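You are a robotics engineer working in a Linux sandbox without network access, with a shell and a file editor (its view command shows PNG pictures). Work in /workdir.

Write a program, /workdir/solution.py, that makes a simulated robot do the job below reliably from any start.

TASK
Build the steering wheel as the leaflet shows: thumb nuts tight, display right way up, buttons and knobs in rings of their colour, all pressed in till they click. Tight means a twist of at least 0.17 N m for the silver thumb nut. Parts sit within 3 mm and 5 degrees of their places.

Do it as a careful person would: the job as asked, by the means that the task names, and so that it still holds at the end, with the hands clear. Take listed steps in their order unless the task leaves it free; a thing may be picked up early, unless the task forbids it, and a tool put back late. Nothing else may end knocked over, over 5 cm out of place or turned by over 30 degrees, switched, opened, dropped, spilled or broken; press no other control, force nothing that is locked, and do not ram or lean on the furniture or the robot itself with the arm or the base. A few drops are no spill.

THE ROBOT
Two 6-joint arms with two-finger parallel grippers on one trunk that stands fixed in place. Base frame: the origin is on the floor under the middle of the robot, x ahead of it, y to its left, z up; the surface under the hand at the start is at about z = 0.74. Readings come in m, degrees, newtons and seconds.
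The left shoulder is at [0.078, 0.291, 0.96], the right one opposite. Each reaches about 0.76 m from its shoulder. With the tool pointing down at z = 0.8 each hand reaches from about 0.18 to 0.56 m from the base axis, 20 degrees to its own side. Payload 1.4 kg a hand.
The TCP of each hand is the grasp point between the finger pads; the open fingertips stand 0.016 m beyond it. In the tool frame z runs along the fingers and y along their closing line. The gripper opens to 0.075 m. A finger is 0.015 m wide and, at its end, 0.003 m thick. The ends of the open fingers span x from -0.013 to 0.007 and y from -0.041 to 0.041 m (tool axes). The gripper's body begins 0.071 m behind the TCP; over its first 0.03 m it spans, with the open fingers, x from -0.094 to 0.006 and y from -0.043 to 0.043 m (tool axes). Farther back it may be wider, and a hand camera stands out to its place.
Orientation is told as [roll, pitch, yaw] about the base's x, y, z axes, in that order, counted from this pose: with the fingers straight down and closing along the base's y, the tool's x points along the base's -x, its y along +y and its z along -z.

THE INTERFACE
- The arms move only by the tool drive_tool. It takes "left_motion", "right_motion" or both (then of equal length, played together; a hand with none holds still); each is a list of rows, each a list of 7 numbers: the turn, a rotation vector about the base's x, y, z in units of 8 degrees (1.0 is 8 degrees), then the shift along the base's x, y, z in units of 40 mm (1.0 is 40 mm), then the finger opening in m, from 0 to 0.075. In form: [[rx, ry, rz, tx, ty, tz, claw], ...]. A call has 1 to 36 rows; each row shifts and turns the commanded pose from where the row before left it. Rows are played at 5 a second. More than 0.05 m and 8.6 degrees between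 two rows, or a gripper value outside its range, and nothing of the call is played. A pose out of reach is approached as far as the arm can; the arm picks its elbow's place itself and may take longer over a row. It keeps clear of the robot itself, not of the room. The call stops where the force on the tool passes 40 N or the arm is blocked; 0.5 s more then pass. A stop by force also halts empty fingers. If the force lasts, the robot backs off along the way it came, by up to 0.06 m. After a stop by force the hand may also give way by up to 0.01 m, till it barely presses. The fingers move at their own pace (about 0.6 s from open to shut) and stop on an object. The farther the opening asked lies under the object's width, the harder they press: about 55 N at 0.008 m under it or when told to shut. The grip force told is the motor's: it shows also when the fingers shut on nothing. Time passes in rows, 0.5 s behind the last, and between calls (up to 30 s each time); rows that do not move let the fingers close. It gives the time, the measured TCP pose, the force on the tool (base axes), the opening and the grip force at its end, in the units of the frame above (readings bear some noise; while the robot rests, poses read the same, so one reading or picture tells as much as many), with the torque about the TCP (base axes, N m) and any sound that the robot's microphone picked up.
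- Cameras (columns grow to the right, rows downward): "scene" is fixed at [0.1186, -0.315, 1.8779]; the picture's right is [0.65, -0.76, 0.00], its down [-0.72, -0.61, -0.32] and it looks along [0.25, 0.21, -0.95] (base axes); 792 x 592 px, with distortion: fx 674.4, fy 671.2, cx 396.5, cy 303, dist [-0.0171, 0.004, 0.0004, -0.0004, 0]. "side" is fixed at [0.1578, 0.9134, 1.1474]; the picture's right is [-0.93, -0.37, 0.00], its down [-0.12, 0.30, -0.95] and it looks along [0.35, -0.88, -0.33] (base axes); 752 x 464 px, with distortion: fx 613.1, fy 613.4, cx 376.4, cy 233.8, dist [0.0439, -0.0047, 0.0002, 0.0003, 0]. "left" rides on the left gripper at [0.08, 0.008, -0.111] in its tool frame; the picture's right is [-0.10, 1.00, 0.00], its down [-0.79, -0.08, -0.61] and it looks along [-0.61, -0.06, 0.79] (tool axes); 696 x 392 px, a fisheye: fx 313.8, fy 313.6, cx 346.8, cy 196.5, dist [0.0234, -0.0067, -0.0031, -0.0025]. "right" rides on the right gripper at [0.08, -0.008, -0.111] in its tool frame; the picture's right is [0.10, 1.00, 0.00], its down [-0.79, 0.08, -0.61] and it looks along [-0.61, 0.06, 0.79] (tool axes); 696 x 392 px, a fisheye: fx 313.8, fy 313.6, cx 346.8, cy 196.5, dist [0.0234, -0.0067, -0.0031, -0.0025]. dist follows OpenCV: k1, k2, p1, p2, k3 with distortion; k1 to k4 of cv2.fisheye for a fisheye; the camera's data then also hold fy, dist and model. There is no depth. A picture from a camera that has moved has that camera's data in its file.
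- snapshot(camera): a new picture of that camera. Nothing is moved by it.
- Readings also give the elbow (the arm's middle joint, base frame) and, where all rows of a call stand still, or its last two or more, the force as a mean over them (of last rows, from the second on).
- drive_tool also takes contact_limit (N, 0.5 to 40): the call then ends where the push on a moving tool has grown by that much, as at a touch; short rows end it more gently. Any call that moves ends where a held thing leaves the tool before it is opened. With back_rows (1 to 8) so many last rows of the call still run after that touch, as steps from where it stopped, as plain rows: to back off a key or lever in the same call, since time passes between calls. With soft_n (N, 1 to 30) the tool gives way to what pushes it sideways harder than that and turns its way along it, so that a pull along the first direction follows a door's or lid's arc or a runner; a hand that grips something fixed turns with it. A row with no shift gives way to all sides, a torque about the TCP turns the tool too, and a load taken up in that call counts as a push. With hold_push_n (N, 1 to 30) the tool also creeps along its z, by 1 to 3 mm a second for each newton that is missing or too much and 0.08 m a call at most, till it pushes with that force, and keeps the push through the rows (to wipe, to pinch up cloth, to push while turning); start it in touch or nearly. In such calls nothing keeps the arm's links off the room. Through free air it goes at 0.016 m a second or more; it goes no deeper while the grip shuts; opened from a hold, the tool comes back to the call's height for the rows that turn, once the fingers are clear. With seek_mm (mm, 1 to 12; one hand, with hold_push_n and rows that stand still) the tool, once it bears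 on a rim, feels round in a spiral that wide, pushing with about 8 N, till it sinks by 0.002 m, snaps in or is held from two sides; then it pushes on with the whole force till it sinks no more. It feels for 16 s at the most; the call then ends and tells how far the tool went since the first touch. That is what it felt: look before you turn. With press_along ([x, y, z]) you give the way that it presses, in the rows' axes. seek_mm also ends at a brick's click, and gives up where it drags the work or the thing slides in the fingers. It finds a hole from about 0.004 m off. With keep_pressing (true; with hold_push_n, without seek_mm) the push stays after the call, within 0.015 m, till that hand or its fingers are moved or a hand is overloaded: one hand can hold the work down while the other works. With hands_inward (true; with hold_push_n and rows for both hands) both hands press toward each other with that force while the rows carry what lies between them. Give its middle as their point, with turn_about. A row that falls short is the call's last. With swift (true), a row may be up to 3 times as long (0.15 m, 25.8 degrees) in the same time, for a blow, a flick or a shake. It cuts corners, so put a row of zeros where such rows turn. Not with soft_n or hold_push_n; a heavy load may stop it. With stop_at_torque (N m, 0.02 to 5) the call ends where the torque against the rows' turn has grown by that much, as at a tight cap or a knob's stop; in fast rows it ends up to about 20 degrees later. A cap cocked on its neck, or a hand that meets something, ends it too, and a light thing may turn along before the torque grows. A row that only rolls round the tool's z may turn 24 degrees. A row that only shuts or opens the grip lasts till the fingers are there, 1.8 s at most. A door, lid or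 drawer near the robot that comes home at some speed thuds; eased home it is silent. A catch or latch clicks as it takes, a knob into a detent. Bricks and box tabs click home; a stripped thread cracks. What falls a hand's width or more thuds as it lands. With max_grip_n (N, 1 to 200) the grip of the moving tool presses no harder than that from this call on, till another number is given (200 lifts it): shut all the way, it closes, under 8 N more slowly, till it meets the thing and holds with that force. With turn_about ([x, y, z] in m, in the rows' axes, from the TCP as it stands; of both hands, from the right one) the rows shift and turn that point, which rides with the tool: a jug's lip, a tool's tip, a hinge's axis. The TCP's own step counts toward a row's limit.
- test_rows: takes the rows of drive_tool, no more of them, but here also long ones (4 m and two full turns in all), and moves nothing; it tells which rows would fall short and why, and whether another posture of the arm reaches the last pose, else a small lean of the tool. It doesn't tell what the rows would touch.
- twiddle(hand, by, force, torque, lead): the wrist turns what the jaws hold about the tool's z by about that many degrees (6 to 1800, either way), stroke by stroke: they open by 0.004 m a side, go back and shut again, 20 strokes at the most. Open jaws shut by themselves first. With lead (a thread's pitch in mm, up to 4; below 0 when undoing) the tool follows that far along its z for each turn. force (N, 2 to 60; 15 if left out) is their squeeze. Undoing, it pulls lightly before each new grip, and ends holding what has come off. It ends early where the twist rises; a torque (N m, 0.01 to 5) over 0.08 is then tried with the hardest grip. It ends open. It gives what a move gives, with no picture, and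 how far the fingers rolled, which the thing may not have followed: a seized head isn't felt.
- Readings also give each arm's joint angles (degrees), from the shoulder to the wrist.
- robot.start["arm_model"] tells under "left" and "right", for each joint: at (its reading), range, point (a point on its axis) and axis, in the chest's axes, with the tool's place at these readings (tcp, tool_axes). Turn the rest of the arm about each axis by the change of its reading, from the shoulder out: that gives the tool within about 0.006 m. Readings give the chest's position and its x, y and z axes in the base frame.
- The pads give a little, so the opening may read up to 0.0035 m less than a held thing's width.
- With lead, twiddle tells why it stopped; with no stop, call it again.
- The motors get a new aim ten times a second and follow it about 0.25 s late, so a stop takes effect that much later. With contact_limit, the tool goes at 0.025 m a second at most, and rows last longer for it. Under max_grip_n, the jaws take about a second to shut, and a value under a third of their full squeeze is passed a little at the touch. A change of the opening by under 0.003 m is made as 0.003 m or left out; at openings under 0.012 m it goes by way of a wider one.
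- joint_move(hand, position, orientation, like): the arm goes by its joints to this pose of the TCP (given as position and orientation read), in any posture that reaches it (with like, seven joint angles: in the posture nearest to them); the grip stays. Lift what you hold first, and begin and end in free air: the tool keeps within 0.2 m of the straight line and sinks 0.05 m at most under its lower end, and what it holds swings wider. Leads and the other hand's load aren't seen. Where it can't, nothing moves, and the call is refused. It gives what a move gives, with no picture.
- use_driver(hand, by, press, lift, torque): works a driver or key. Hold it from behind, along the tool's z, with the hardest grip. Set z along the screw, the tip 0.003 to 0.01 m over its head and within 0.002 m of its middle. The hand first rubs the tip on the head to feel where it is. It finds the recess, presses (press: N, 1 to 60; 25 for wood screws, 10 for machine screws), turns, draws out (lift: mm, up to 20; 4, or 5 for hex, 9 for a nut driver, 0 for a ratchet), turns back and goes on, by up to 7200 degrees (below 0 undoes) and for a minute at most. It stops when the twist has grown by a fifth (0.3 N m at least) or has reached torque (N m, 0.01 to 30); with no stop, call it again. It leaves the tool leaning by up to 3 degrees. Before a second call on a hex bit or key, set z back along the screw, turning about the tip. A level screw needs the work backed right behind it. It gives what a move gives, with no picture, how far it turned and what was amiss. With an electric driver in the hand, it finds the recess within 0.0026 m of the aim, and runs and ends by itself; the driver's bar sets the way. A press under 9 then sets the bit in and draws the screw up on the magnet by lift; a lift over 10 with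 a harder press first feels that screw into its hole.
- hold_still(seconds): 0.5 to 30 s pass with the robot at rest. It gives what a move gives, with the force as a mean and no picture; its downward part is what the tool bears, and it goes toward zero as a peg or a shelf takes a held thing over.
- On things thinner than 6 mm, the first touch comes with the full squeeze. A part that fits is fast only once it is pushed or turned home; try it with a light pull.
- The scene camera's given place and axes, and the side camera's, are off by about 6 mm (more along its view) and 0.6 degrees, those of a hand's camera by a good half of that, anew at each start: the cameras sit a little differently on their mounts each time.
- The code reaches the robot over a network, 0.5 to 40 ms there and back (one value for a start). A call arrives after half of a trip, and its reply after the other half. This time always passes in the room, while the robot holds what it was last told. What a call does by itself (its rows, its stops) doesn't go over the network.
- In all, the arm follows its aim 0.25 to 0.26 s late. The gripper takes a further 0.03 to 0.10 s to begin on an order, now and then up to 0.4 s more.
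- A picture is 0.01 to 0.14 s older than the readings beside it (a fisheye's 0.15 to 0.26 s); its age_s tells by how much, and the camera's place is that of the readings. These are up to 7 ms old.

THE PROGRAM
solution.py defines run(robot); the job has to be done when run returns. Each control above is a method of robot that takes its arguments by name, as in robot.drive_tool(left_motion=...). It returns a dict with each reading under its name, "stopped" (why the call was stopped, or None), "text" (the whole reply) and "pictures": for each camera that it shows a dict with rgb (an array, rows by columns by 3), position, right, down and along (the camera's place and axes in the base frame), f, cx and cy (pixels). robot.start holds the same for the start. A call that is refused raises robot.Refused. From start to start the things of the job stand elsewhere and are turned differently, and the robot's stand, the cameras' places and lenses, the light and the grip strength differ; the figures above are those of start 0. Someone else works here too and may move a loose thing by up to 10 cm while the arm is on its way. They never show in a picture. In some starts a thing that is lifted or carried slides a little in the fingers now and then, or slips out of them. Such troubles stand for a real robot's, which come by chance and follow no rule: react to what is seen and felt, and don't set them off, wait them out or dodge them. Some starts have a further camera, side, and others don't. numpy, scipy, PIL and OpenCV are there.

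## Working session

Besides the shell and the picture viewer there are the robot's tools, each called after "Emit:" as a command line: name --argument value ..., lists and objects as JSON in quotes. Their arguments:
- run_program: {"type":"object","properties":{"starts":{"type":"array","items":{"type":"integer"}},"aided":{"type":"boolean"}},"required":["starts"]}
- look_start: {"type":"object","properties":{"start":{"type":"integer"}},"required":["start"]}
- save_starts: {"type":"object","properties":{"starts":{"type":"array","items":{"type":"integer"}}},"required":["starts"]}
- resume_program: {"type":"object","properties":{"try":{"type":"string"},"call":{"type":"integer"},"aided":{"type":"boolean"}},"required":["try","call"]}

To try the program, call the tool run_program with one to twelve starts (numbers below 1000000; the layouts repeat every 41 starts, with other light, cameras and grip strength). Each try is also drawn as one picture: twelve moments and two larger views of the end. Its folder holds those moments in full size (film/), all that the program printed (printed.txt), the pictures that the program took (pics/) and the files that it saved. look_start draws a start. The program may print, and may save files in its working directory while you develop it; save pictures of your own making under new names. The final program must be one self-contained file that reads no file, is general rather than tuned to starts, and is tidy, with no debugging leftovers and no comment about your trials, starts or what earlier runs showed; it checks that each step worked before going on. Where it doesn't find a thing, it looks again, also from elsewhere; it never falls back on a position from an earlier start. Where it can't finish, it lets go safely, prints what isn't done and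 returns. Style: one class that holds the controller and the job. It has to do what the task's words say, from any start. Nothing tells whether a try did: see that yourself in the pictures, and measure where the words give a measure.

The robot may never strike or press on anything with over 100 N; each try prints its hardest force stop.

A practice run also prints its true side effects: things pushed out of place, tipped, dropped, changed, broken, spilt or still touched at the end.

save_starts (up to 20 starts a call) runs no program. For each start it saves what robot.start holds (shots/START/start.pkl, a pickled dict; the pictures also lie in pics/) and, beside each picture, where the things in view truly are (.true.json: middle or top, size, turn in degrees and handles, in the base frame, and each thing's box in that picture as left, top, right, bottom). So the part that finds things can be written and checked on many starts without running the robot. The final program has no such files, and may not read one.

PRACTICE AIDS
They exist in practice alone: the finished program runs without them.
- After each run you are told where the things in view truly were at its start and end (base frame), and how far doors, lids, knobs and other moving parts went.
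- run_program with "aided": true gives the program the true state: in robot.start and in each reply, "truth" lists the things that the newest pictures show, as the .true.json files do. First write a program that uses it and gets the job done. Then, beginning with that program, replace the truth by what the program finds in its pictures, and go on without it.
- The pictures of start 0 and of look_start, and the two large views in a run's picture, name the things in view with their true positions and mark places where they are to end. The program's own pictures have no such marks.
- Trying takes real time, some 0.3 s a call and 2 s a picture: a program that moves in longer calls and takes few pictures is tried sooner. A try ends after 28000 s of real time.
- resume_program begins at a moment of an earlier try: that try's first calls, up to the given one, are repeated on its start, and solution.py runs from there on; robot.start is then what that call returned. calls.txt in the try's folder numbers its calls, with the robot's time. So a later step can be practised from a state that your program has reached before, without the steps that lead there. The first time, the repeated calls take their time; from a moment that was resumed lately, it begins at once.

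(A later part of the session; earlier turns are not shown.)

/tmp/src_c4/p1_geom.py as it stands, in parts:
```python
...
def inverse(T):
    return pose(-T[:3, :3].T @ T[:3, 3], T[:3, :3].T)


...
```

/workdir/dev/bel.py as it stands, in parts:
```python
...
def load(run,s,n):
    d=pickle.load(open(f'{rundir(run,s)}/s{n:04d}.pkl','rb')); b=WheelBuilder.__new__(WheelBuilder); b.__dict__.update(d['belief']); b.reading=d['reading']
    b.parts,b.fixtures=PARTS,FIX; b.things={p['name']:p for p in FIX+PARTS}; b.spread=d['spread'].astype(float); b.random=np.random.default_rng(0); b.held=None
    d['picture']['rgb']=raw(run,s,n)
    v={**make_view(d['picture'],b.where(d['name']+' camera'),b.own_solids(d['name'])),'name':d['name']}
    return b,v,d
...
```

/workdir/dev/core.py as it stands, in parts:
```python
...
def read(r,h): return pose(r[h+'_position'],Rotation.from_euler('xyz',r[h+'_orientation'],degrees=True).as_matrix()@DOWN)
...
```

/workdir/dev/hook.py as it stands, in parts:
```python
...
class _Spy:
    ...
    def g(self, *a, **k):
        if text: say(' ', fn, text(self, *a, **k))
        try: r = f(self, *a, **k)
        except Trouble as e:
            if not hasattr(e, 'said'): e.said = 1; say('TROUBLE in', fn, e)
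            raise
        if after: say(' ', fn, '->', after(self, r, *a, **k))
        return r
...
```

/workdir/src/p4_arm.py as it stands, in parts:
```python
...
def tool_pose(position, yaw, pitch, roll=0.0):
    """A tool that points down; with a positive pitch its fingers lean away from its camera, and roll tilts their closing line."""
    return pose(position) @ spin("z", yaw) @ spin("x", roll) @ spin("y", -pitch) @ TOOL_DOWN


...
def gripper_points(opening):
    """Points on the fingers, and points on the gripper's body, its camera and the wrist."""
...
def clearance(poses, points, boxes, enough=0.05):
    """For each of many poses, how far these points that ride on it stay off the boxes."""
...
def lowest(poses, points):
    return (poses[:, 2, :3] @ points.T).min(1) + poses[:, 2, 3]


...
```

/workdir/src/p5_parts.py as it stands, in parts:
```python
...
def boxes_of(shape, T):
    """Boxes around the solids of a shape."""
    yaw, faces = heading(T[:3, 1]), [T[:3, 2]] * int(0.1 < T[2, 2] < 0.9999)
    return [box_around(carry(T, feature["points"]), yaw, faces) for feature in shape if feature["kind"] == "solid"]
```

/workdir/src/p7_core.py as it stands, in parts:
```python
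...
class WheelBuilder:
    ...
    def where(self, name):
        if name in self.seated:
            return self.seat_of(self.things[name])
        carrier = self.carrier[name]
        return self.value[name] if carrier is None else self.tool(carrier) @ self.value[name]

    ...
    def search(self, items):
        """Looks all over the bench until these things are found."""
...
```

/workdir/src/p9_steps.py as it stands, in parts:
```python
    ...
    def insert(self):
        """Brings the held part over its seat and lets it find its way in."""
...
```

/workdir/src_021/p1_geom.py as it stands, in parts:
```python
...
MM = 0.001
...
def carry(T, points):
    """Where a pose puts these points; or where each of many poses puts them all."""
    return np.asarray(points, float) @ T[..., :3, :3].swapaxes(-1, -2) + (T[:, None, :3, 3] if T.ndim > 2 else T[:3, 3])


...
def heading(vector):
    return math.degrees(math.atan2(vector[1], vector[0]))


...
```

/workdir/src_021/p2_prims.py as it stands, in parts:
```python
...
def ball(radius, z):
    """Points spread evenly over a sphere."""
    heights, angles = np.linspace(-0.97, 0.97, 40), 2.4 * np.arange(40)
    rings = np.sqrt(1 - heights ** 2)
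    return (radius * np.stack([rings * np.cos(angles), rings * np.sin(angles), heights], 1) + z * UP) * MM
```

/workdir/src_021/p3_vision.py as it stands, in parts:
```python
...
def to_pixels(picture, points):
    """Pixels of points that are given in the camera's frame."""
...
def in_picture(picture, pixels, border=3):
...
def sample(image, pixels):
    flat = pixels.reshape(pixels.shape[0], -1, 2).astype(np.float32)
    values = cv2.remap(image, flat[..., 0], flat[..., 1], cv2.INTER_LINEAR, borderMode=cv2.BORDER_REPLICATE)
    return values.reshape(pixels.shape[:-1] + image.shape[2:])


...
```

```bash
cd /workdir && python - <<'EOF'
import glob,re,collections
R=collections.defaultdict(list)
for f in sorted(glob.glob('runs/*023_start*/log.txt')):
    L=open(f).read().split('\n'); prev=None; part=''
    for i,l in enumerate(L):
        if '====' in l: part=l.split('====')[1].split()[:2]; part=part[1] if not part[1].startswith('t') else part[0]
        if ' d ' in l and re.search(r't\d+ \[',l):
            z=int(re.search(r't\d+ \[\s*\S+\s+\S+\s+(\S+)',l)[1])
            if "'hold_push_n': 3}" in l:
                n=int(re.search(r' n(\d+)',l)[1]); F=float(re.search(r'F \[(.*?)\]',l)[1].split()[2])
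                h=[m for m in L[i:i+6] if 'height_over' in m]
                R[part,n].append(f"{prev-z}({F:.1f}){'h%.0f'%float(h[0].split()[-1]) if h else ''}")
            prev=z
for k in sorted(R): print(k,' '.join(R[k][:26]))
EOF
```

```text
('aside', 8) 11(2.4) 12(2.3)
('bar', 19) 22(-0.5)h25 8(2.0)h38 7(2.0)h39 8(2.1)h40 7(1.9)h39 8(1.9)h39 36(-0.3)h9 22(-0.2)h26 25(-0.1)h21 22(-0.1)h25 3(2.4)h42 5(2.8)h44 24(-0.1)h24 2(2.0)h43 42(-0.7)h4 39(-0.3)h6
('button', 7) 8(1.4) 14(2.3) 10(1.2) 10(3.3) 7(0.9) 12(3.5) 10(4.9) 11(3.6) 11(4.8) 9(0.9) 7(3.0)h10 11(5.0) 8(2.6)h7 11(0.5) 10(0.7) 10(0.8) 12(3.8) 10(3.8) 10(3.1) 12(4.6) 5(3.6) 9(3.2) 9(0.5) 11(2.6) 4(3.3) 9(1.7)
('button', 8) 6(3.7)h11 8(3.0)h11 2(2.8)h12 11(1.4)h5 18(0.8)h4 4(2.9)h12
('button', 9) 17(1.1)h-0 17(2.5)h-1 13(1.4)h2 5(2.6)h12 0(4.3)h40 18(2.1)h-1 11(2.0)h4 14(1.4)h3 4(3.2)h12 13(1.6)h3 17(2.7)h-0 1(4.1)h17 17(1.5)h1 16(1.4)h1 14(1.4)h-0 16(3.8)h-0 15(3.4)h-0 6(3.4)h12 5(3.6)h13 7(2.9)h11 5(2.7)h12 11(0.7)h5 5(3.0)h11 16(1.9)h0 3(3.0)h12 5(2.6)h12
('display', 5) 8(1.8)h6
('display', 6) 2(2.2)h8 2(1.1)h8 8(1.7)h7 5(2.2)h8 2(1.8)h8 7(2.2)h8 7(2.3)h8 4(2.2)h8 4(1.0)h7
('display', 7) 9(1.4) 5(3.6)h8 12(0.1) 11(0.9)h2 5(3.4)h8 10(1.2)h2 5(4.1)h8 10(3.3) 4(2.0)h8 4(0.8)h7 12(4.2)
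('display', 8) 14(1.8)
('grip', 7) 6(4.4)h8 5(3.1)h8 3(3.4)h7 8(0.5)h5 14(2.0)h1 4(4.4)h8 6(0.6)h5 8(1.0)h6 11(1.0)h2 4(1.7)h6 -1(4.2)h13 1(2.3)h6 7(1.5)h6 6(0.7)h5 8(0.4)h4 10(1.4)h2 9(5.3) 5(3.9)h7 10(2.9) 8(-0.1)h2
('grip', 8) 6(2.4)
('knob', 7) 13(3.2)h0 8(3.2)h8 5(0.1)h7 8(1.1)h4 10(1.5)h2 8(0.3)h4 8(0.5)h4 7(0.7)h5 5(1.9)h7 9(1.0)h3 12(2.7)h1 8(0.4)h4 11(3.4)h1 7(0.5)h4 6(4.9)h8 4(3.9)h7 3(3.3)h9 2(3.3)h10 11(2.8)
('nut', 7) 11(2.2)h6 10(3.7)h6 10(4.5)h6 7(2.7)h11 9(0.8)h7 7(0.7)h7 4(2.5)h7 10(0.6)h6 10(0.6)h7 5(3.7)h12 5(3.3)h12 7(0.8)h8 9(3.3)h9 5(3.8)h7 9(3.3)h6 3(3.4)h12 4(3.4)h12 6(3.8)h11 14(1.1)h6 2(4.7)h13 11(3.1)h6 13(1.2)h4 7(3.6)h6 4(3.3)h13 10(3.1)h6 10(4.3)h6
('plate', 8) 10(2.5) 8(2.8) 16(2.5) 16(2.6) 15(2.7) 9(2.7) 9(2.9) 9(2.4) 8(2.6) 9(2.8) 11(3.9)
('plate', 12) 26(2.0)h-1 12(-0.1)h9 13(0.1)h7 15(0.3)h10 25(2.1)h-1 15(0.2)h8 24(0.9)h-0 26(0.7)h-1
('plate', 13) 13(-1.5)h14 22(-0.8)h8 15(-1.4)h14 23(-1.3)h3 29(-0.8)h-0 6(0.5)h24 16(-1.5)h11 29(0.7)h-1 14(-1.3)h13 32(0.0)h-1 24(-0.4)h0
('spacer', 17) 21(-0.5)h23 36(0.3)h6 -1(3.1)h42 20(-0.2)h24 25(-0.3)h20 4(3.0)h37 22(0.0)h20 44(-0.3)h-1 26(-0.2)h17 37(0.2)h5 28(0.3)h15
```

Emit:
resume_program --try "023_start67" --call 367 --aided true

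```text
start 67: the program ran to its end; ended at 1022 s after 63 calls; force stops 0; side effects: none; picture: runs/024_start67/film.png
truly, at the start (base frame, m): shift paddle bar middle [0.366, 0.352, 0.764], turned -93.0 degrees; wheel spacer middle [0.392, -0.151, 0.747], turned 163.0 degrees; steering wheel plate middle [0.642, 0.363, 0.764], turned -99.0 degrees; clamp plate middle [0.486, -0.294, 0.744], turned -92.0 degrees; silver thumb nut middle [0.484, 0.154, 0.746], turned -127.0 degrees; silver thumb nut middle [0.464, 0.034, 0.746], turned -126.0 degrees; silver thumb nut middle [0.468, -0.053, 0.746], turned -126.0 degrees; red push button middle [0.338, 0.054, 0.749], turned -55.0 degrees; yellow push button middle [0.35, 0.223, 0.749], turned 148.0 degrees; white push button middle [0.318, -0.007, 0.749], turned 74.0 degrees; green push button middle [0.328, 0.115, 0.749], turned -43.0 degrees; orange push button middle [0.501, -0.151, 0.749], turned -111.0 degrees; blue push button middle [0.438, 0.14, 0.749], turned -34.0 degrees; purple rotary knob middle [0.547, -0.263, 0.751], turned -61.0 degrees; gold rotary knob middle [0.426, -0.373, 0.751], turned -159.0 degrees; dash display middle [0.697, -0.316, 0.756], turned -82.0 degrees
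truly, at the end (base frame, m): shift paddle bar middle [0.587, 0.054, 0.782], turned -91.0 degrees; wheel spacer middle [0.58, 0.055, 0.791], turned -90.0 degrees; steering wheel plate middle [0.598, 0.054, 0.8], turned -90.0 degrees; clamp plate middle [0.579, 0.055, 0.806], turned -90.0 degrees; silver thumb nut middle [0.597, 0.082, 0.817], turned -160.0 degrees; silver thumb nut middle [0.464, 0.034, 0.746], turned -126.0 degrees; silver thumb nut middle [0.597, 0.028, 0.816], turned -90.0 degrees; red push button middle [0.338, 0.054, 0.749], turned -55.0 degrees; yellow push button middle [0.35, 0.223, 0.749], turned 148.0 degrees; white push button middle [0.318, -0.007, 0.749], turned 74.0 degrees; green push button middle [0.328, 0.115, 0.749], turned -43.0 degrees; orange push button middle [0.501, -0.151, 0.749], turned -111.0 degrees; blue push button middle [0.438, 0.14, 0.749], turned -34.0 degrees; purple rotary knob middle [0.547, -0.263, 0.751], turned -61.0 degrees; gold rotary knob middle [0.426, -0.373, 0.751], turned -159.0 degrees; dash display middle [0.697, -0.316, 0.756], turned -82.0 degrees
```

```bash
cd /workdir && dev/L 024 67 367 500 170 | grep -v "contact_limit" | awk '/ off /{print prev; print; next} /^\[[0-9]*\] [A-H] /{print} {prev=$0}'
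```

```text
[367] A as it was
[368] d l n17 t898 [561 90 823 -6 40 4] e85 {'swift': True} F [-16.4 6.7 16.5] tz -0.34 w35.2 g0 
[368] off [-22.5 13.4 -6. 4.3 5.1 -3.]
[369] B free air
[374] d l n17 t909 [587 74 875 -4 47 0] e80 {'swift': True} F [-2.6 1.3 -0.1] tz -0.04 w35.5 g0 
[374] off [3.3 -2.5 6.1 0.2 -1. -1.2]
[374] C open before
[380] d l n17 t923 [562 90 823 -6 40 5] e84 {'swift': True} F [-19. 5.8 18.5] tz -0.39 w35.2 g0 
[380] off [-22.1 13.6 -5.8 5.8 5.3 -2.5]
[381] D not swift
[387] d l n17 t938 [588 72 836 -5 47 1] e82 F [-0.2 0.8 -0.2] tz 0.0 w35.5 g0 
[387] off [4.4 -4. 7.1 0.6 -0.9 -1.5]
[388] E to -60
[394] d l n8 t951 [578 84 823 -61 45 -2] e74 {'swift': True} F [0.1 2.6 3.3] tz -0.15 w35.8 g0 
[394] off [-9.2 2.3 -5.9 0.1 2.3 -1.1]
[394] E to -40
[400] d l n11 t962 [571 87 822 -41 42 -1] e84 {'swift': True} F [-7.2 6.6 10.1] tz -0.28 w35.5 g0 
[400] off [-13.9 6.7 -7. 1.9 3.3 -1.2]
[400] E to -22
[406] d l n14 t974 [566 88 821 -24 40 2] e87 {'swift': True} F [-13.1 8.7 17.3] tz -0.36 w35.2 g0 
[406] off [-18.8 9.9 -7.8 3.7 4.4 -2.]
[406] F slow
[412] d l n24 t990 [560 90 822 -6 40 5] e84 F [-19.3 7.1 18.5] tz -0.33 w34.9 g0 
[412] off [-23.4 14.1 -7.6 5.6 5.8 -2.4]
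[413] G torque stop
[419] d l n23 t1005 [588 70 835 36 46 1] e43 {'swift': True, 'stop_at_torque': 0.15} F [-3. 2.7 0.2] tz -0.02 w35.5 g0 
[419] off [2.9 -1.6 5.8 0.6 0.2 -1.4]
[421] H torque stop back
[427] d l n23 t1019 [592 82 834 -82 46 0] e45 {'swift': True, 'stop_at_torque': 0.15} F [-2.7 0.1 0.8] tz 0.05 w35.5 g0 
[427] off [2.3 -0.5 4.6 -0.3 0. 1.1]
```

```bash
cd /workdir && cat > dev/K <<'EOF'
#!/bin/bash
# K run start from to [width]: the key lines of a log
/workdir/dev/L $1 $2 $3 $4 400 | grep -v " see . wheel plate ok\| see . jig ok" | grep -v " d [lr] n[0-9]* t[0-9]* \[[^]]*\] e[0-9]* \({'contact_limit': 15} \)\?F \[[^]]*\] tz [-0-9.]* w[0-9.]* g[0-9]* *$" | sed "s/sd \[[^]]*\]//; s/ n[0-9]* \[[^]]*\]//; s/{'hold_push_n': \([0-9.]*\)}/P\1/; s/tz [-0-9.]* //; s/ t[0-9]* \[/ [/" | cut -c1-${5:-150}
EOF
chmod +x dev/K; dev/K 023 65 728 760; dev/K 023 65 895 915 | head -0; grep -n "==== green" runs/*023_start65/log.txt; dev/L 023 65 0 2000 200 | grep "seen_at_seat" | tail -16 | cut -c1-150
```

```text
[730] d r n6 [546 -198 819 -90 -45 -3] e54 P2 F [0.4 -3.2 4.5] w16.8 g56 
[730] release 
[734] seen_at_seat -> (([-0.2, -0.7, -0.9, 0.9, 0.2, -0.1]), '| true [557 -182 811] y-19 t90 bel-true [-10.7 -6.5 -8.7] y-89 t0')
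[734] press_home 
[740] d r n7 [547 -188 832 15 18 0] e67 P3 F [-0.1 -0.1 0.5] w0.0 g44 
[740] press 
[747] d r n3 [533 -192 818 15 15 0] e68 F [-0.2 0.4 0.3] w0.0 g0 row 3: the force on the tool passed its limit at 42 N (the readings are from after th
[750] seen_at_seat -> (([-0.1, -0.6, -7.9, 1. , 0. , -0.]), '| true [550 -178 811] y53 t90 bel-true [-3.7 -10.5 -8.7] y-89 t0')
[750] TROUBLE in advance the green button did not click
[750] recover 
[751] ==== red button t1496
[751] plan -> left cost 0.93 tool [242 -149 757 16 -18 0] rel pitch 70 w18.0 seat
[754] see l rack ok 1.00  
[754] spot l red button 0.81 p0.86 e0.87 r0 [231 -152 749 11 90] | true [234 -153 749] y-168 t73 bel-true [-2.7 0.9 0.] y11 t90
[756] see l rack ok 0.96  
[756] spot l red button 0.80 p0.80 e1.00 r1 [230 -152 749 13 73] | true [234 -153 749] y-168 t73 bel-true [-3.2 0.8 -0.3] y13 t73
[756] plan -> left cost 0.50 tool [242 -150 760 13 -11 0] rel pitch 62 w18.0 seat
[759] see l red button ok 0.99  | true [234 -153 749] y-168 t73 bel-true [-3.2 0.8 -0.2] y13 t74
957:[674] ==== green button  t1365
985:[694] ==== green button  t1411
1106:[786] ==== green button  t1557
1131:[805] ==== green button  t1588
[999] seen_at_seat -> (([0.4, -0.3, 0.5, -0.5, 0.6, 0.]), '| true [497 -68 816] y159 t0 bel-true [-4.7 4. 0.2] y-89 t0')
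[1000] seen_at_seat -> (([0.4, -0.2, 0.4, -0.2, 0.4, 0.]), '| true [461 -95 816] y-102 t0 bel-true [-4.4 3.5 0.4] y-89 t0')
[1001] seen_at_seat -> (([-0.3, 0.2, -0.3, 0.2, 0.3, 0.]), '| true [522 -33 803] y74 t0 bel-true [-4.2 4.3 -0.7] y-89 t0')
[1002] seen_at_seat -> (([-0.1, 0.2, -0. , -0.3, -0. , -0.]), '| true [522 -157 803] y-69 t0 bel-true [-2.7 4.3 -0.7] y-89 t0')
[1003] seen_at_seat -> (([-0.2, 0.2, 0.4, -0.3, -0.3, 0.]), '| true [558 -30 803] y73 t0 bel-true [-4.2 4.7 -0.8] y-89 t0')
[1004] seen_at_seat -> (None, '| true [558 -160 804] y-136 t0 bel-true [-2.7 4.7 -1.9] y-89 t0')
[1009] seen_at_seat -> (([0.5, 0.6, 2.2, 2.2, -0.5, -0.2]), '| true [558 -160 804] y-136 t0 bel-true [-2.6 4.8 -1.9] y-89 t0')
[1011] seen_at_seat -> (None, '| true [548 3 803] y148 t0 bel-true [-4.6 4.7 -0.8] y-89 t0')
[1016] seen_at_seat -> (([0. , -0. , 0.2, 0. , 0. , -0.]), '| true [548 3 803] y148 t0 bel-true [-4.6 4.7 -0.8] y-89 t0')
[1018] seen_at_seat -> (([-0.4, -0.3, -7.6, 0.3, -0.5, 0.]), '| true [550 -178 811] y54 t90 bel-true [-4.2 -10.3 -8.8] y-89 t0')
[1020] seen_at_seat -> (([-0.2, -0.1, -1.5, 0.1, 0.1, -0.1]), '| true [450 -41 805] y-39 t0 bel-true [-4.1 3.5 0.1] y-89 t0')
[1022] seen_at_seat -> (None, '| true [450 -149 805] y-51 t0 bel-true [-2.8 3.5 0.1] y-89 t0')
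[1025] seen_at_seat -> (([-0.1, 0. , 0. , -0.2, -0.3, 0.2]), '| true [450 -149 805] y-51 t0 bel-true [-2.7 3.5 0.1] y-89 t0')
[1026] seen_at_seat -> (([-0.4, 0.4, 0.1, -0.3, -0.2, -0.1]), '| true [548 -95 806] y-90 t0 bel-true [-4.4 4.1 -0.6] y-89 t0')
[1027] seen_at_seat -> (([-0.6, 0.2, 1.9, 0.4, 0.2, 0.4]), '')
[1028] seen_at_seat -> (([0.6, 0. , -0.2, -0.1, 0.7, 0.6]), '')
```

```bash
cd /workdir && dev/K 023 65 700 730 170; echo; dev/K 023 65 660 674 170 | tail -8
```

```text
[701] see r green button ok 0.96  | true [378 199 749] y128 t90 bel-true [-6.3 9.2 0.] y130 t90
[701] plan -> right cost 0.52 tool [364 202 758 38 40 0] rel pitch 50 w18.0 seat
[703] see r green button ok 0.94  | true [378 199 749] y128 t90 bel-true [-5.6 8.2 0.] y125 t90
[705] see r green button ok 0.95  | true [378 199 749] y128 t90 bel-true [-6. 7.5 0.] y125 t90
[710] see r green button ok 0.87  | true [379 200 776] y128 t90 bel-true [-6.3 8.6 1.9] y50 t90
[710] plan_load -> sqTrue w16.8 seat
[713] see r green button ok 0.85  | true [547 -201 863] y-72 t1 bel-true [-1.6 8.5 -4.] y91 t2
[713] look_at_work -> (([-0.6, -5.6, 56.4]), 'tilt 2.3')
[716] see r green button ok 0.82/0.82  | true [549 -196 844] y-73 t2 bel-true [-1.6 7.7 -4.3] y91 t3
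[716] look_at_work -> (([1.4, -0.9, 37.3]), 'tilt 3.1')
[719] see r green button ok 0.74/0.93  | true [549 -197 830] y-73 t5 bel-true [-2. 7. -4.4] y91 t2
[719] look_at_work -> (([0.7, -1.4, 23.3]), 'tilt 1.7')
[721] d r n7 [546 -199 818 -90 -45 -4] e53 P3 F [-0.3 -1.3 2.6] w16.8 g57 
[723] see r green button ok 0.77/0.83  | true [548 -196 814] y-74 t6 bel-true [-1.2 7. -4.6] y90 t4
[723] look_at_work -> (([0.3, -0.9, 7.7]), 'tilt 4.0')
[723] height_over_seat -> 7.0
[723] press 
[730] d r n6 [546 -198 819 -90 -45 -3] e54 P2 F [0.4 -3.2 4.5] w16.8 g56 
[730] release 

[667] see r red button ok 0.61/0.61  | true [234 -153 749] y-168 t73 bel-true [-3.9 0.7 0.] y81 t84
[667] plan -> right cost 0.76 tool [243 -148 758 17 -22 0] rel pitch 62 w18.0 seat
[669] see r red button ok 0.81/0.86  | true [234 -153 749] y-168 t73 bel-true [-3.9 0.7 0.1] y99 t87
[671] see r red button ok 0.81/0.81  | true [234 -153 749] y-168 t73 bel-true [-3.9 0.8 0.1] y101 t88
[673] TROUBLE in pick the fingers met something beside the red button
[673] recover 
[674] ==== green button t1365
[674] plan -> left cost 1.45 tool [219 5 758 -13 -17 0] rel pitch 90 w18.0 relay
```

```bash
cd /workdir && dev/K 023 43 190 202 170 | tail -7; echo; dev/K 023 43 594 620 170; echo; dev/K 023 43 838 866 170
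```

```text
[195] plan -> left cost 0.48 tool [369 -265 757 -65 44 0] rel pitch 44 w61.6 seat
[198] see l clamp plate NO 0.05/0.05  | true [373 -349 744] y-117 t0 bel-true [-9.8 72.2 0.1] y-118 t0
[201] see l clamp plate NO 0.06/0.29  | true [373 -349 744] y-117 t0 bel-true [-9.8 72.2 0.1] y-118 t0
[201] TROUBLE in approach the clamp plate does not show under the fingers
[201] recover 
[202] ==== clamp plate t348
[202] plan -> left cost 0.88 tool [369 -265 757 -65 44 0] rel pitch 44 w61.6 seat

[596] seen_at_seat -> (([0.1, 0.1, 0.3, -0.1, 0.1, 0.]), '| true [597 32 816] y175 t0 bel-true [1.3 -1.1 0.3] y-90 t0')
[596] ==== white button t1456
[596] plan -> right cost 0.40 tool [345 -115 760 -54 -19 0] rel pitch 54 w18.0 seat
[599] see r rack ok 0.96  
[599] spot r white button 0.70 p0.76 e0.83 r1 [338 -103 749 -54 73] | true [337 -102 749] y132 t90 bel-true [1.7 -1.7 -0.3] y-54 t73
[601] see r rack ok 1.01  
[601] spot r white button 0.78 p0.81 e0.93 r0 [338 -103 749 135 90] | true [337 -102 749] y132 t90 bel-true [1.2 -1.3 -0.] y135 t90
[601] plan -> right cost 1.22 tool [348 -114 756 -48 -28 0] rel pitch 62 w18.0 seat
[603] see r white button ok 1.01  | true [337 -102 749] y132 t90 bel-true [1.1 -1.3 0.] y-133 t90
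[605] see r white button ok 0.97  | true [337 -102 749] y132 t90 bel-true [1.1 -1.2 0.1] y43 t90
[607] TROUBLE in pick the fingers met something beside the white button
[607] recover 
[608] ==== blue button t1484
[608] plan -> right cost 0.27 tool [389 43 776 43 40 0] rel pitch 40 w18.0 seat
[610] see r rack ok 0.99  
[612] see r rack ok 0.97  
[614] see r rack ok 1.00  
[616] see r rack ok 1.00  
[616] TROUBLE in inspect the blue button is not where it was
[616] recover 
[617] ==== yellow button t1502
[617] plan -> left cost 0.40 tool [357 213 760 -86 -15 0] rel pitch 58 w18.0 seat
[620] see l rack ok 0.98  
[620] spot l yellow button 0.73 p0.74 e0.97 r1 [357 224 749 -90 73] | true [356 224 749] y88 t73 bel-true [0.7 -0.6 -0.3] y-90 t73

[838] seen_at_seat -> (([-0. , 0.1, 1. , -0. , -0.4, -0.1]), '| true [649 -93 804] y-174 t0 bel-true [2.1 -1.4 -1.9] y-90 t0')
[838] TROUBLE in advance the green button did not click
[838] recover 
[839] ==== white button t1851
[839] plan -> right cost 0.83 tool [348 -114 756 -48 -32 0] rel pitch 58 w18.0 seat
[841] see r rack ok 0.97  
[841] spot r white button 0.74 p0.75 e0.99 r0 [339 -104 749 -51 90] | true [337 -102 749] y132 t90 bel-true [2.6 -1.9 -0.] y-51 t90
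[843] see r rack ok 1.01  
[843] see r white button ok 0.88  | true [337 -102 749] y132 t90 bel-true [2.6 -1.8 -0.1] y177 t93
[843] plan -> right cost 1.13 tool [350 -115 756 -46 -35 0] rel pitch 58 w18.0 seat
[845] see r white button ok 0.95  | true [337 -102 749] y132 t90 bel-true [2.6 -1.7 0.] y174 t93
[847] see r white button ok 0.97  | true [337 -102 749] y132 t90 bel-true [2.6 -1.7 0.] y129 t93
[849] TROUBLE in pick the fingers met something beside the white button
[849] recover 
[850] ==== blue button t1871
[850] search ['blue button']
[852] spot s blue button 0.47 p0.64 e0.46 r0 [602 -89 811 -12 90] | true [596 59 757] y-102 t73 bel-true [5.6 -147.8 53.9] y-12 t90
[852] search -> ['missing']
[852] plan -> right cost 0.97 tool [590 -79 818 140 -36 0] rel pitch 54 w18.0 seat
[854] spot r blue button 0.51 p0.74 e0.39 r1 [610 -79 810 57 73] | true [596 59 757] y-102 t73 bel-true [13.9 -137.5 53.6] y57 t73
[857] spot r blue button 0.54 p0.80 e0.36 r1 [549 -76 810 -96 73] | true [596 59 757] y-102 t73 bel-true [-46.6 -135.2 53.6] y-96 t73
[859] see r rack ok 0.99  
[859] spot r blue button 0.44 p0.67 e0.30 r1 [553 -96 810 111 73] | true [596 59 757] y-102 t73 bel-true [-43.3 -154.7 53.6] y111 t73
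[859] plan -> right cost 2.18 tool [550 -92 821 -72 0 8] rel pitch 73 w17.6 ROUGH -8 -0
[862] see r blue button NO 0.06/0.09  | true [596 59 757] y-102 t73 bel-true [-43.3 -154.7 53.6] y111 t73
[865] see r blue button NO 0.07/0.19  | true [596 59 757] y-102 t73 bel-true [-43.3 -154.7 53.6] y111 t73
[865] TROUBLE in approach the blue button does not show under the fingers
[865] recover 
[866] ==== yellow button t1900
[866] press_home 
```

```bash
cd /workdir && dev/L 023 65 721 733 150 | grep " d "; dev/L 023 43 602 607 150 | grep " d ";  dev/L 023 43 846 849 150 | grep " d "; dev/L 023 65 670 673 150 | grep " d "; python - <<'EOF'
import pickle,glob
last=None
for f in sorted(glob.glob('runs/*023_start43/s[0-9]*.pkl')):
    d=pickle.load(open(f,'rb'))
    for t in d['truth'] or []:
        if t['name']=='blue push button':
            c=(t['centre'],t['tilt'])
            if c!=last: print(f[-8:],c); last=c
EOF
```

```text
[721] d r n7 t1458 [546 -199 818 -90 -45 -4] e53 {'hold_push_n': 3} F [-0.3 -1.3 2.6] tz -0.02 w16.8 g57 
[724] d r n3 t1461 [545 -199 816 -90 -46 -4] e53 F [2.1 -6.3 11.7] tz 0.01 w16.8 g57 
[725] d r n3 t1462 [545 -199 815 -90 -46 -4] e53 F [2. -7.3 15.3] tz -0.04 w16.8 g57 
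[726] d r n3 t1463 [545 -199 813 -90 -46 -4] e53 F [-1.1 -6.9 19.6] tz -0.04 w16.8 g57 
[727] d r n3 t1464 [544 -198 812 -91 -47 -5] e53 F [-1.3 -8.9 24.2] tz -0.02 w16.8 g57 
[728] d r n3 t1465 [543 -198 810 -91 -47 -6] e52 F [1.3 -8.2 28.6] tz -0.01 w16.8 g58 
[729] d r n5 t1467 [546 -198 818 -90 -46 -4] e54 F [1.4 -3.4 5.3] tz -0.03 w16.8 g57 
[730] d r n6 t1468 [546 -198 819 -90 -45 -3] e54 {'hold_push_n': 2} F [0.4 -3.2 4.5] tz -0.05 w16.8 g56 
[731] d r n1 t1470 [546 -199 819 -90 -46 -4] e54 F [-0.4 -0.1 0.3] tz 0.0 w28.1 g0 
[732] d r n6 t1471 [547 -200 850 -90 -44 -4] e50 F [1.2 0.2 -0.5] tz -0.02 w28.1 g0 
[602] d r n11 t1477 [349 -114 801 -47 -27 0] e98 F [0.5 -0.7 -0.1] tz 0.03 w30.4 g0 
[604] d r n7 t1479 [347 -114 780 -48 -28 0] e100 {'contact_limit': 15} F [-0.4 -0.2 1.] tz 0.03 w30.4 g0 
[606] d r n5 t1481 [348 -114 768 -48 -28 0] e100 {'contact_limit': 15} F [-0.8 -0.3 0.3] tz -0.01 w30.4 g0 
[607] d r n6 t1482 [340 -112 764 -48 -30 -1] e100 {'contact_limit': 15} F [-1.6 -3. 8.3] tz -0.11 w30.0 g0 
[846] d r n7 t1866 [348 -115 780 -47 -35 0] e95 {'contact_limit': 15} F [0.4 0.2 1.5] tz 0.05 w30.8 g0 
[848] d r n6 t1868 [349 -114 767 -47 -35 0] e94 {'contact_limit': 15} F [-1.3 -1.7 2.3] tz -0.02 w30.8 g0 
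[849] d r n6 t1869 [345 -111 766 -48 -38 -1] e94 {'contact_limit': 15} F [-1. -3.3 10.] tz -0.1 w30.8 g0 
[670] d r n8 t1360 [245 -150 779 16 -25 0] e107 {'contact_limit': 15} F [0. 0.8 0.7] tz 0.01 w30.7 g0 
[672] d r n5 t1362 [241 -151 771 16 -27 0] e106 {'contact_limit': 15} F [-1.8 -0.7 1.] tz 0.01 w30.7 g0 
[673] d r n6 t1364 [236 -151 766 16 -29 0] e106 {'contact_limit': 15} F [-0.9 -0.2 8.8] tz 0.09 w30.4 g0 
0003.pkl ([0.392, 0.048, 0.758], 0)
0610.pkl ([0.596, 0.059, 0.757], 73)
```

```bash
cd /workdir && cat dev/bel.py && cat > /tmp/bb.py <<'EOF'
import sys,glob; sys.path.insert(0,'dev')
from bel import *
out=[]
for f in sorted(glob.glob('runs/*023_start43/s0[0-5]*.pkl')):
    n=int(f[-8:-4])
    if n<5: continue
    b,v,d=load('023',43,n)
    p=carry(b.where('blue button'),ball(4,7))
    px=to_pixels(v['picture'],carry(inverse(v['camera']),p))
    if in_picture(v['picture'],px).all() and sample(v['open'],px[None]).mean()>.9:
        c=sample(v['image'],px[None])[0].mean(0); out.append(f"{n}:{'B' if c[2]>1.5*c[0] else '-'}")
print(' '.join(out))
b,v,d=load('023',43,605)
T=tool_pose((0.348,-0.114,0.756),-48,-28)
f,_=gripper_points(0.031)
F=f.reshape(8,10,3); dense=np.concatenate([np.linspace(a,c,8) for a,c in zip(F,F[1:])]).reshape(-1,3)
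for name in b.known:
    if name!='white button' and b.carrier[name] is None:
        bx=boxes_of(b.things[name]['shape'],b.where(name)); g=clearance(T[None],dense,bx)[0]
        if g<.01: print(name,g*1e3,clearance(T[None],f,bx)[0]*1e3)
print(lowest(T[None],f))
EOF
python /tmp/bb.py
```

```text
from core import *
import os,functools
PARTS=make_parts(); FIX=make_fixtures()
@functools.lru_cache(None)
def picmap(d):
    a=sorted(int(os.path.basename(f)[1:5]) for f in glob.glob(d+'/s[0-9]*.pkl'))
    b=sorted((int(os.path.basename(f).split('_')[0]),f) for f in glob.glob(d+'/pics/*.png') if not os.path.basename(f).startswith('000_'))
    return dict(zip(a,[f for _,f in b[len(b)-len(a):]]))
def rundir(run,s): return glob.glob(f'/workdir/runs/*{run}_start{s}')[0]
def raw(run,s,n): return cv2.imread(picmap(rundir(run,s))[n])[:,:,::-1].copy()
def load(run,s,n):
    d=pickle.load(open(f'{rundir(run,s)}/s{n:04d}.pkl','rb')); b=WheelBuilder.__new__(WheelBuilder); b.__dict__.update(d['belief']); b.reading=d['reading']
    b.parts,b.fixtures=PARTS,FIX; b.things={p['name']:p for p in FIX+PARTS}; b.spread=d['spread'].astype(float); b.random=np.random.default_rng(0); b.held=None
    d['picture']['rgb']=raw(run,s,n)
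    v={**make_view(d['picture'],b.where(d['name']+' camera'),b.own_solids(d['name'])),'name':d['name']}
    return b,v,d
def rect(v,T,x0,x1,y0,y1,k=3):
    X,Y=np.meshgrid(np.arange(x0,x1,1/k),np.arange(y1,y0,-1/k))
    P=carry(T,np.stack([X,Y,0*X],-1)*MM); px=to_pixels(v['picture'],carry(inverse(v['camera']),P))
    return cv2.remap(v['picture']['rgb'],px[...,0].astype(np.float32),px[...,1].astype(np.float32),cv2.INTER_CUBIC)
def grid(im,x0,x1,y0,y1,k=3,step=20):
    im=im.copy()
    for x in range(int(np.ceil(x0/step))*step,x1,step): cv2.line(im,(int((x-x0)*k),0),(int((x-x0)*k),8),(255,255,0)); cv2.putText(im,str(x),(int((x-x0)*k)-10,20),0,.35,(255,255,0))
    for y in range(int(np.ceil(y0/step))*step,y1,step): cv2.line(im,(0,int((y1-y)*k)),(8,int((y1-y)*k)),(255,255,0)); cv2.putText(im,str(y),(10,int((y1-y)*k)+4),0,.35,(255,255,0))
    return im
def save(ims,cols=3):
    h=max(i.shape[0] for i in ims); w=max(i.shape[1] for i in ims); ims=[np.pad(i,((0,h-i.shape[0]),(0,w-i.shape[1]),(0,0))) for i in ims]; cols=min(cols,len(ims))
    ims+=[0*ims[0]]*(-len(ims)%cols); cv2.imwrite('/workdir/v/a.png',np.vstack([np.hstack(ims[i:i+cols]) for i in range(0,len(ims),cols)])[:,:,::-1])
def crop(im,x0,y0,x1,y1,z,g=.6): return cv2.resize((255*(im[y0:y1,x0:x1]/255.)**g).astype(np.uint8),None,fx=z,fy=z,interpolation=cv2.INTER_CUBIC)Traceback (most recent call last):
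  File "/tmp/bb.py", line 2, in <module>
    from bel import *
  File "/workdir/dev/bel.py", line 1, in <module>
    from core import *
  File "/workdir/dev/core.py", line 3, in <module>
    exec(compile(''.join(open(f).read() for f in sorted(glob.glob('/workdir/src/p*.py'))),'src','exec'))
    ~~~~^^^^^^^^^^^^^^^^^^^^^^^^^^^^^^^^^^^^^^^^^^^^^^^^^^^^^^^^^^^^^^^^^^^^^^^^^^^^^^^^^^^^^^^^^^^^^^^^
  File "src", line 8, in <module>
    from ._kdtree import *
    from ._ckdtree import cKDTree, cKDTreeNode  # type: ignore[import-not-found]
    ^^^^^^^^^^^^^^^^^^^^^^^^^^^^^^^^^^^^^^^^^^
  File "scipy/spatial/_ckdtree.pyx", line 11, in init scipy.spatial._ckdtree
    from ._base import *
    from ._sputils import (asmatrix, check_reshape_kwargs, check_shape,
                           get_sum_dtype, isdense, isscalarlike, _todata,
                           matrix, validateaxis, getdtype, is_pydata_spmatrix)
    from scipy._lib._util import np_long, np_ulong
    from scipy._lib._array_api import (Array, array_namespace, is_lazy_array,
                                       is_numpy, is_marray, xp_result_device,
                                       xp_size, xp_result_type)
    from scipy._lib.array_api_compat import (
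    ...<11 lines>...
    )
    from numpy import *  # noqa: F403  # pyright: ignore[reportWildcardImportFromLibrary]
    ^^^^^^^^^^^^^^^^^^^
  File "<frozen importlib._bootstrap>", line 1418, in _handle_fromlist
  File "<frozen importlib._bootstrap>", line 1420, in _handle_fromlist
    import numpy.testing as testing
    from ._private import extbuild
    import pathlib
    from ._local import *
    import ntpath
  File "<frozen importlib._bootstrap>", line 1360, in _find_and_load
  File "<frozen importlib._bootstrap>", line 1331, in _find_and_load_unlocked
  File "<frozen importlib._bootstrap>", line 935, in _load_unlocked
  File "<frozen importlib._bootstrap>", line 1176, in exec_module
  File "<frozen ntpath>", line 172, in <module>
  File "/workdir/dev/nt.py", line 3, in <module>
    run=sys.argv[1]
        ~~~~~~~~^^^
IndexError: list index out of range
```

```bash
cd /workdir && mv dev/nt.py dev/nuts.py && rm -f dev/__pycache__/nt.* && python /tmp/bb.py 2>&1 | tail
```

```text
5:- 7:B 10:B 12:B 35:B 64:B 69:B 76:B 80:- 82:- 84:- 89:- 108:- 121:B 127:B 160:- 215:- 219:- 221:B 226:B 251:B 253:B 258:B 350:B 352:B 354:B 359:B 462:B
orange button 1.890229992568493 2.5670467875897884
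rack 0.7505691610276699 3.0261334031820297
[0.74170485]
```

```bash
cd /workdir && cat > /tmp/bb.py <<'EOF'
import sys,glob; sys.path.insert(0,'dev')
from bel import *
for s,n,part,poses in ((43,605,'white button',[((348,-114,756),-48,-28,0),((340,-112,764),-48,-30,-1),((350,-115,756),-46,-35,0),((345,-111,766),-48,-38,-1)]),(65,671,'red button',[((243,-148,758),17,-22,0),((236,-151,766),16,-29,0)])):
  b,v,d=load('023',s,n)
  print('rack',b.where('rack')[:3,3]*1e3,heading(b.where('rack')[:3,0]))
  for p,y,pi,r in poses:
    T=tool_pose(np.array(p)*MM,y,pi,r)
    f,body=gripper_points(0.031)
    F=f.reshape(8,10,3); dense=np.concatenate([np.linspace(a,c,8) for a,c in zip(F,F[1:])]).reshape(-1,3)
    o=[]
    for name in b.known:
        if name!=part and b.carrier[name] is None:
            bx=boxes_of(b.things[name]['shape'],b.where(name)); g=clearance(T[None],dense,bx)[0]; gb=clearance(T[None],body,bx)[0]
            if min(g,gb)<.015:
                k=np.argmin([clearance(T[None],q[None],bx)[0] for q in dense])
                o.append(f"{name} dense {g*1e3:.1f} at {dense[k].round(3)*1e3} sparse {clearance(T[None],f,bx)[0]*1e3:.1f} body {gb*1e3:.1f}")
    print(s,p,pi,o,'low %.1f body low %.1f'%(lowest(T[None],f)[0]*1e3,lowest(T[None],body)[0]*1e3))
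EOF
python /tmp/bb.py; dev/M 023 43 462 596 603 605 cols=2 w=600
```

```text
rack [393.80014667  23.03586263 739.69935992] 91.17686394031648
43 (348, -114, 756) -28 ['orange button dense 1.9 at [-55. -16. -36.] sparse 2.6 body 28.0', 'rack dense 0.8 at [-22.  19.  -6.] sparse 3.0 body 34.2'] low 741.7 body low 766.6
43 (340, -112, 764) -30 ['orange button dense 7.5 at [-81. -16. -50.] sparse 8.4 body 21.1', 'rack dense 4.5 at [-28.  19. -12.] sparse 4.7 body 39.1'] low 749.4 body low 769.9
43 (350, -115, 756) -35 ['orange button dense -3.2 at [-63. -16. -40.] sparse -3.0 body 24.1', 'rack dense -0.2 at [-21.  18.  -4.] sparse 1.0 body 26.1', 'right grip dense 24.7 at [-90.  16. -55.] sparse 24.7 body 7.3'] low 741.9 body low 752.9
43 (345, -111, 766) -38 ['orange button dense -1.9 at [-72. -16. -45.] sparse 1.4 body 23.8', 'rack dense 0.8 at [-26.  19. -10.] sparse 0.8 body 31.7', 'right grip dense 31.2 at [-90.  16. -55.] sparse 31.2 body 10.4'] low 751.8 body low 756.2
rack [284.41157517 -93.43286028 739.71378738] -89.49631553354112
65 (243, -148, 758) -22 ['rack dense -3.4 at [-21. -18.  -4.] sparse -0.3 body 31.2'] low 743.7 body low 780.3
65 (236, -151, 766) -29 ['rack dense 2.6 at [-22. -19.  -6.] sparse 4.3 body 27.2'] low 751.7 body low 774.7
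```

```bash
cd /workdir && dev/L 023 43 457 489 140 | grep " d \|plan\|spot" | cut -c1-120 | head -24; dev/L 023 43 596 601 140 | grep " d "; grep -n "blue" runs/*023_start43/printed.txt | head -3
```

```text
[457] d l n6 t1031 [605 30 905 -74 49 0] e31 F [2. -0.2 -0.6] tz 0.05 w36.5 g0 
[457] plan -> left cost 0.16 tool [483 24 759 -17 32 0] rel pitch 32 w22.0 seat
[458] d l n18 t1035 [471 19 829 12 10 -1] e49 F [0.8 -0.2 0.7] tz -0.02 w74.9 g0 
[460] spot l thumb nut 3 0.70 p0.71 e0.97 r0 [487 23 740 6 0] | true [486 23 746] y170 t0 bel-true [1.5 -0.3 0.3] y6 t0
[461] d l n16 t1041 [475 45 825 -62 20 0] e74 F [-0.6 -0.5 0.7] tz 0.01 w74.9 g0 
[462] plan -> left cost 0.15 tool [483 25 759 -24 32 0] rel pitch 32 w22.0 seat
[463] d l n11 t1044 [482 25 804 -24 32 0] e91 F [0.7 -0.4 0.3] tz 0.01 w35.0 g0 
[465] d l n7 t1046 [482 25 781 -23 32 0] e92 {'contact_limit': 15} F [0.9 1.3 0.6] tz -0.01 w35.0 g0 
[467] d l n5 t1048 [483 24 771 -22 32 0] e92 {'contact_limit': 15} F [-0.8 0.7 0.9] tz -0.01 w35.0 g0 
[468] d l n6 t1050 [482 26 759 -22 32 0] e92 {'contact_limit': 15} F [-3.7 2.7 3.3] tz 0.01 w35.0 g0 
[469] d l n1 t1051 [484 25 759 -22 32 0] e92 F [-1.2 0.7 1.2] tz -0.01 w21.3 g55 
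[470] d l n6 t1052 [485 24 788 -22 32 0] e91 F [0.3 -0.3 -1.3] tz -0.03 w21.3 g56 
[471] plan_load -> sqTrue w21.3 seat
[472] d l n8 t1055 [559 5 885 -29 32 0] e49 F [-3.7 2.2 -1.1] tz 0.05 w21.3 g55 
[475] d l n7 t1058 [556 7 863 -29 31 0] e52 {'contact_limit': 15} F [0.7 -0.2 0.9] tz 0.02 w21.3 g55 
[478] d l n6 t1061 [556 8 848 -30 31 0] e54 {'contact_limit': 15} F [-2.3 1.1 0.1] tz 0.01 w21.3 g55 
[481] d l n6 t1064 [557 6 843 -30 31 0] e54 {'contact_limit': 15} F [-4.1 2.1 -0.3] tz 0.0 w21.3 g56 
[482] d l n4 t1066 [559 6 844 -30 32 0] e53 {'contact_limit': 15} F [-2.4 0.7 -0.8] tz 0.03 w21.3 g56 
[483] d l n4 t1067 [558 7 843 -30 31 0] e54 {'contact_limit': 15} F [-3.2 1.5 -0.4] tz 0.05 w21.3 g55 
[484] d l n7 t1069 [557 7 833 -30 31 0] e55 {'hold_push_n': 3} F [-1. 0.5 4.5] tz -0.06 w20.5 g55 
[486] d l n6 t1071 [557 7 834 -31 31 0] e55 {'hold_push_n': 2} F [-2.8 2.2 2.1] tz -0.16 w20.5 g55 
[487] d l n1 t1072 [557 7 833 -31 31 0] e55 F [-1.7 1.1 0.8] tz -0.01 w32.7 g0 
[488] d l n6 t1074 [558 8 865 -31 31 0] e48 F [-0.1 -0.5 -1.2] tz 0.01 w32.7 g0 
[597] d l n26 t1462 [171 562 972 70 8 0] e100 F [2.2 1.5 1.5] tz -0.03 w36.1 g0 
[598] d r n24 t1468 [337 -125 827 79 9 0] e113 F [-1.5 -1.8 0.3] tz -0.02 w74.9 g0 
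[600] d r n16 t1472 [326 -106 826 -10 10 0] e113 F [0.2 -0.4 0.3] tz 0.01 w74.9 g0 
4:Trouble: the blue button is not where it was.
8:Trouble: the blue button does not show under the fingers.
10:Trouble: the blue button does not show under the fingers.
```

View /workdir/v/a.png

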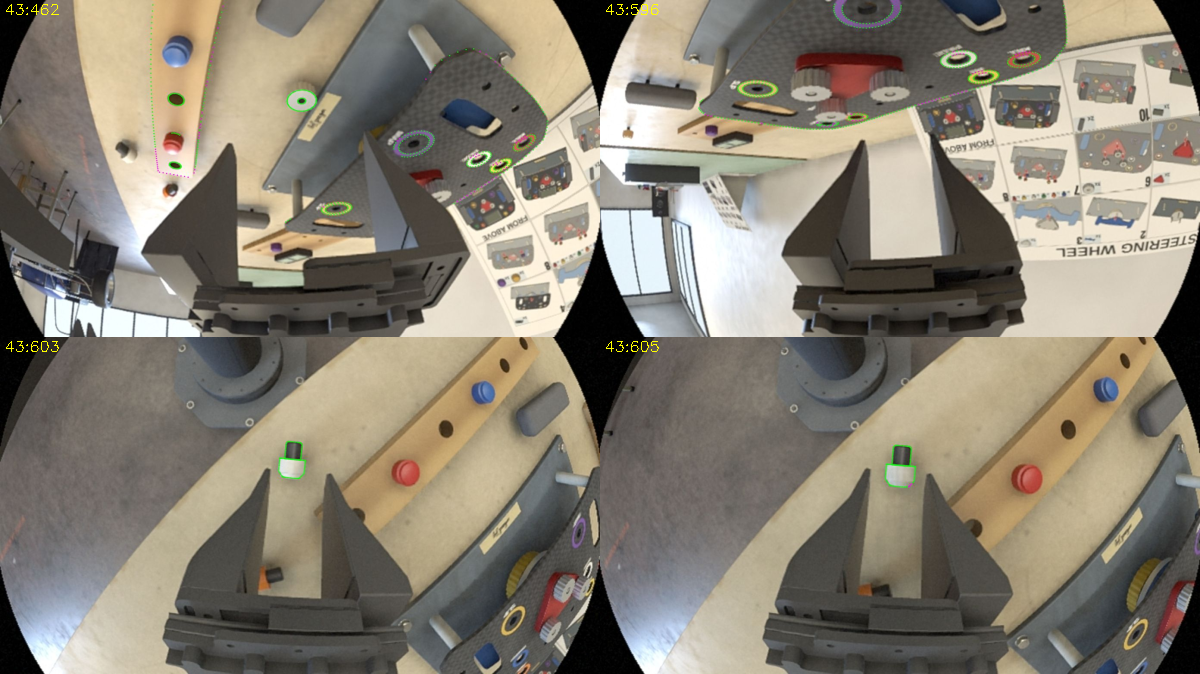

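```bash
cd /workdir && dev/L 023 43 607 612 150 | grep " d \|HEARD\|see"; dev/M 023 43 610 612 cols=2 w=560; python - <<'EOF'
import pickle
for n in (599,601,603,605,610):
    d=pickle.load(open(f'runs/023_start43/s{n:04d}.pkl','rb')); print(n,[(t['name'][:6],t['centre'],t['tilt']) for t in d['truth'] if 'blue' in t['name'] or 'red' in t['name'] or 'orange' in t['name']])
EOF
```

```text
[607] d r n6 t1482 [340 -112 764 -48 -30 -1] e100 {'contact_limit': 15} F [-1.6 -3. 8.3] tz -0.11 w30.0 g0 
[608] d r n6 t1484 [346 -112 795 -48 -29 0] e99 F [0.8 0.7 -1.7] tz 0.0 w30.4 g0 
[609] d r n24 t1490 [396 33 837 91 11 0] e62 F [-2. -1.1 -0.3] tz -0.03 w74.9 g0 
[610] see r rack ok 0.99 n243 [-1.4 1.8 1.6 0.5 0.2 -0.] sd [3.6 3.7 3.3 0.6 0.6 0.5] 
[611] d r n16 t1494 [379 44 835 2 9 0] e63 F [2.3 2.1 -0.4] tz 0.04 w74.9 g0 
[612] see r rack ok 0.97 n338 [-0.3 0.6 2.8 0.4 0.1 -0.5] sd [3.4 3.5 3.1 0.5 0.5 0.5] 
599 [('red pu', [0.394, -0.05, 0.758], 0), ('orange', [0.388, -0.175, 0.749], 90), ('blue p', [0.392, 0.048, 0.758], 0)]
601 [('red pu', [0.394, -0.05, 0.758], 0), ('orange', [0.388, -0.175, 0.749], 90), ('blue p', [0.392, 0.048, 0.758], 0)]
603 [('red pu', [0.394, -0.05, 0.758], 0), ('orange', [0.388, -0.175, 0.749], 90), ('blue p', [0.392, 0.048, 0.758], 0)]
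605 [('red pu', [0.394, -0.05, 0.758], 0), ('orange', [0.388, -0.175, 0.749], 90), ('blue p', [0.392, 0.048, 0.758], 0)]
610 [('red pu', [0.393, -0.047, 0.758], 0), ('orange', [0.388, -0.175, 0.749], 90), ('blue p', [0.596, 0.059, 0.757], 73)]
```

```bash
cd /workdir && dev/K 023 50 962 1008 150 | grep -v "see . tray\|see . rack"; dev/L 023 50 976 978 150 | grep " d "; dev/L 023 50 992 994 150 | grep " d "; dev/M 023 50 968 972 974 990 cols=2 w=560
```

```text
[962] seen_at_seat -> (([0.3, -0.1, 1. , -0.6, 0.4, 0.4]), '')
[962] ==== right grip t1862
[962] plan -> right cost 3.35 tool [716 -472 764 -48 44 24] rel pitch 49 w34.3 ROUGH 14 24
[966] spot r right grip 0.73 p0.77 e0.95 r2 [761 -482 754 -100 90] 
[969] see r right grip ok 0.96  
[969] plan -> right cost 4.94 tool [745 -479 765 -66 44 40] rel pitch 40 w29.2 ROUGH -25 -40
[971] see r right grip ok 0.85  
[974] see r right grip ok 0.84/0.84  
[978] d r n1 [752 -478 773 -66 45 42] e40 F [1.8 -0.4 0.2] w35.6 g0 {'right hand out of reach,': 'row 1 (row 1: the arm is stretched; short by 0.0 m a
[978] TROUBLE in pick the fingers did not shut on the right grip
[978] recover 
[979] ==== right grip t1893
[979] plan -> right cost 5.32 tool [749 -455 765 -72 44 40] rel pitch 43 w29.3 ROUGH -21 -43
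[982] spot r right grip 0.61 p0.68 e0.90 r3 [766 -487 759 111 180] 
[985] see r right grip ok 0.96  
[985] plan -> right cost 6.01 tool [741 -453 761 30 38 -40] rel pitch 127 w14.9 ROUGH 49 40
[987] see r right grip ok 0.96  
[990] see r right grip ok 0.92  
[994] TROUBLE in pick the fingers did not shut on the right grip
[994] recover 
[995] ==== right grip t1918
[995] plan -> right cost 6.34 tool [739 -453 761 30 38 -40] rel pitch 127 w14.9 ROUGH 49 40
[998] spot r right grip 0.76 p0.89 e0.84 r1 [776 -509 748 -67 42] 
[1001] spot r right grip 0.67 p0.91 e0.71 r0 [759 -501 748 -65 0] 
[1001] plan -> right cost 4.33 tool [738 -470 765 -60 44 36] rel pitch 54 w29.8 ROUGH -4 36
[1003] see r right grip ok 0.79/0.73  
[1006] see r right grip ok 0.85  
[1008] d r n6 [753 -475 771 -59 46 38] e34 {'contact_limit': 15} F [-3.2 0.6 0.7] w37.0 g0 row 5: TOUCH 
[1008] TROUBLE in pick the fingers met something beside the right grip
[1008] recover 
[976] d r n6 t1889 [746 -478 766 -67 44 40] e40 {'contact_limit': 15} F [-4.8 1. 0.9] tz -0.02 w35.6 g0 
[977] d r n1 t1890 [753 -478 776 -66 45 42] e40 F [-3. 1. 3.1] tz 0.0 w19.5 g60 
[978] d r n1 t1892 [752 -478 773 -66 45 42] e40 F [1.8 -0.4 0.2] tz 0.0 w35.6 g0 {'right hand out of reach,': 'row 1 (row 1: the arm is stretched; sho
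[992] d r n6 t1914 [742 -454 764 30 39 -40] e42 {'contact_limit': 15} F [-4.3 1. 2.6] tz -0.04 w21.5 g0 
[993] d r n1 t1915 [741 -454 763 30 39 -40] e42 F [-1.6 0.7 2.3] tz 0.04 w0.0 g46 
[994] d r n1 t1916 [740 -454 761 30 38 -40] e42 F [-0.8 1. 4.] tz 0.02 w20.8 g0 [ WARN:0@0.006] global loadsave.cpp:275 findDecoder imread_('/workdir/runs/023_start50/o0968.jpg'): can't open/read file: check file path/integrity
Traceback (most recent call last):
  File "/workdir/dev/M", line 13, in <module>
    w=int(o.get('w',464)); im=cv2.resize(im,(w,im.shape[0]*w//im.shape[1]),interpolation=cv2.INTER_AREA)
                                               ^^^^^^^^
AttributeError: 'NoneType' object has no attribute 'shape'
```

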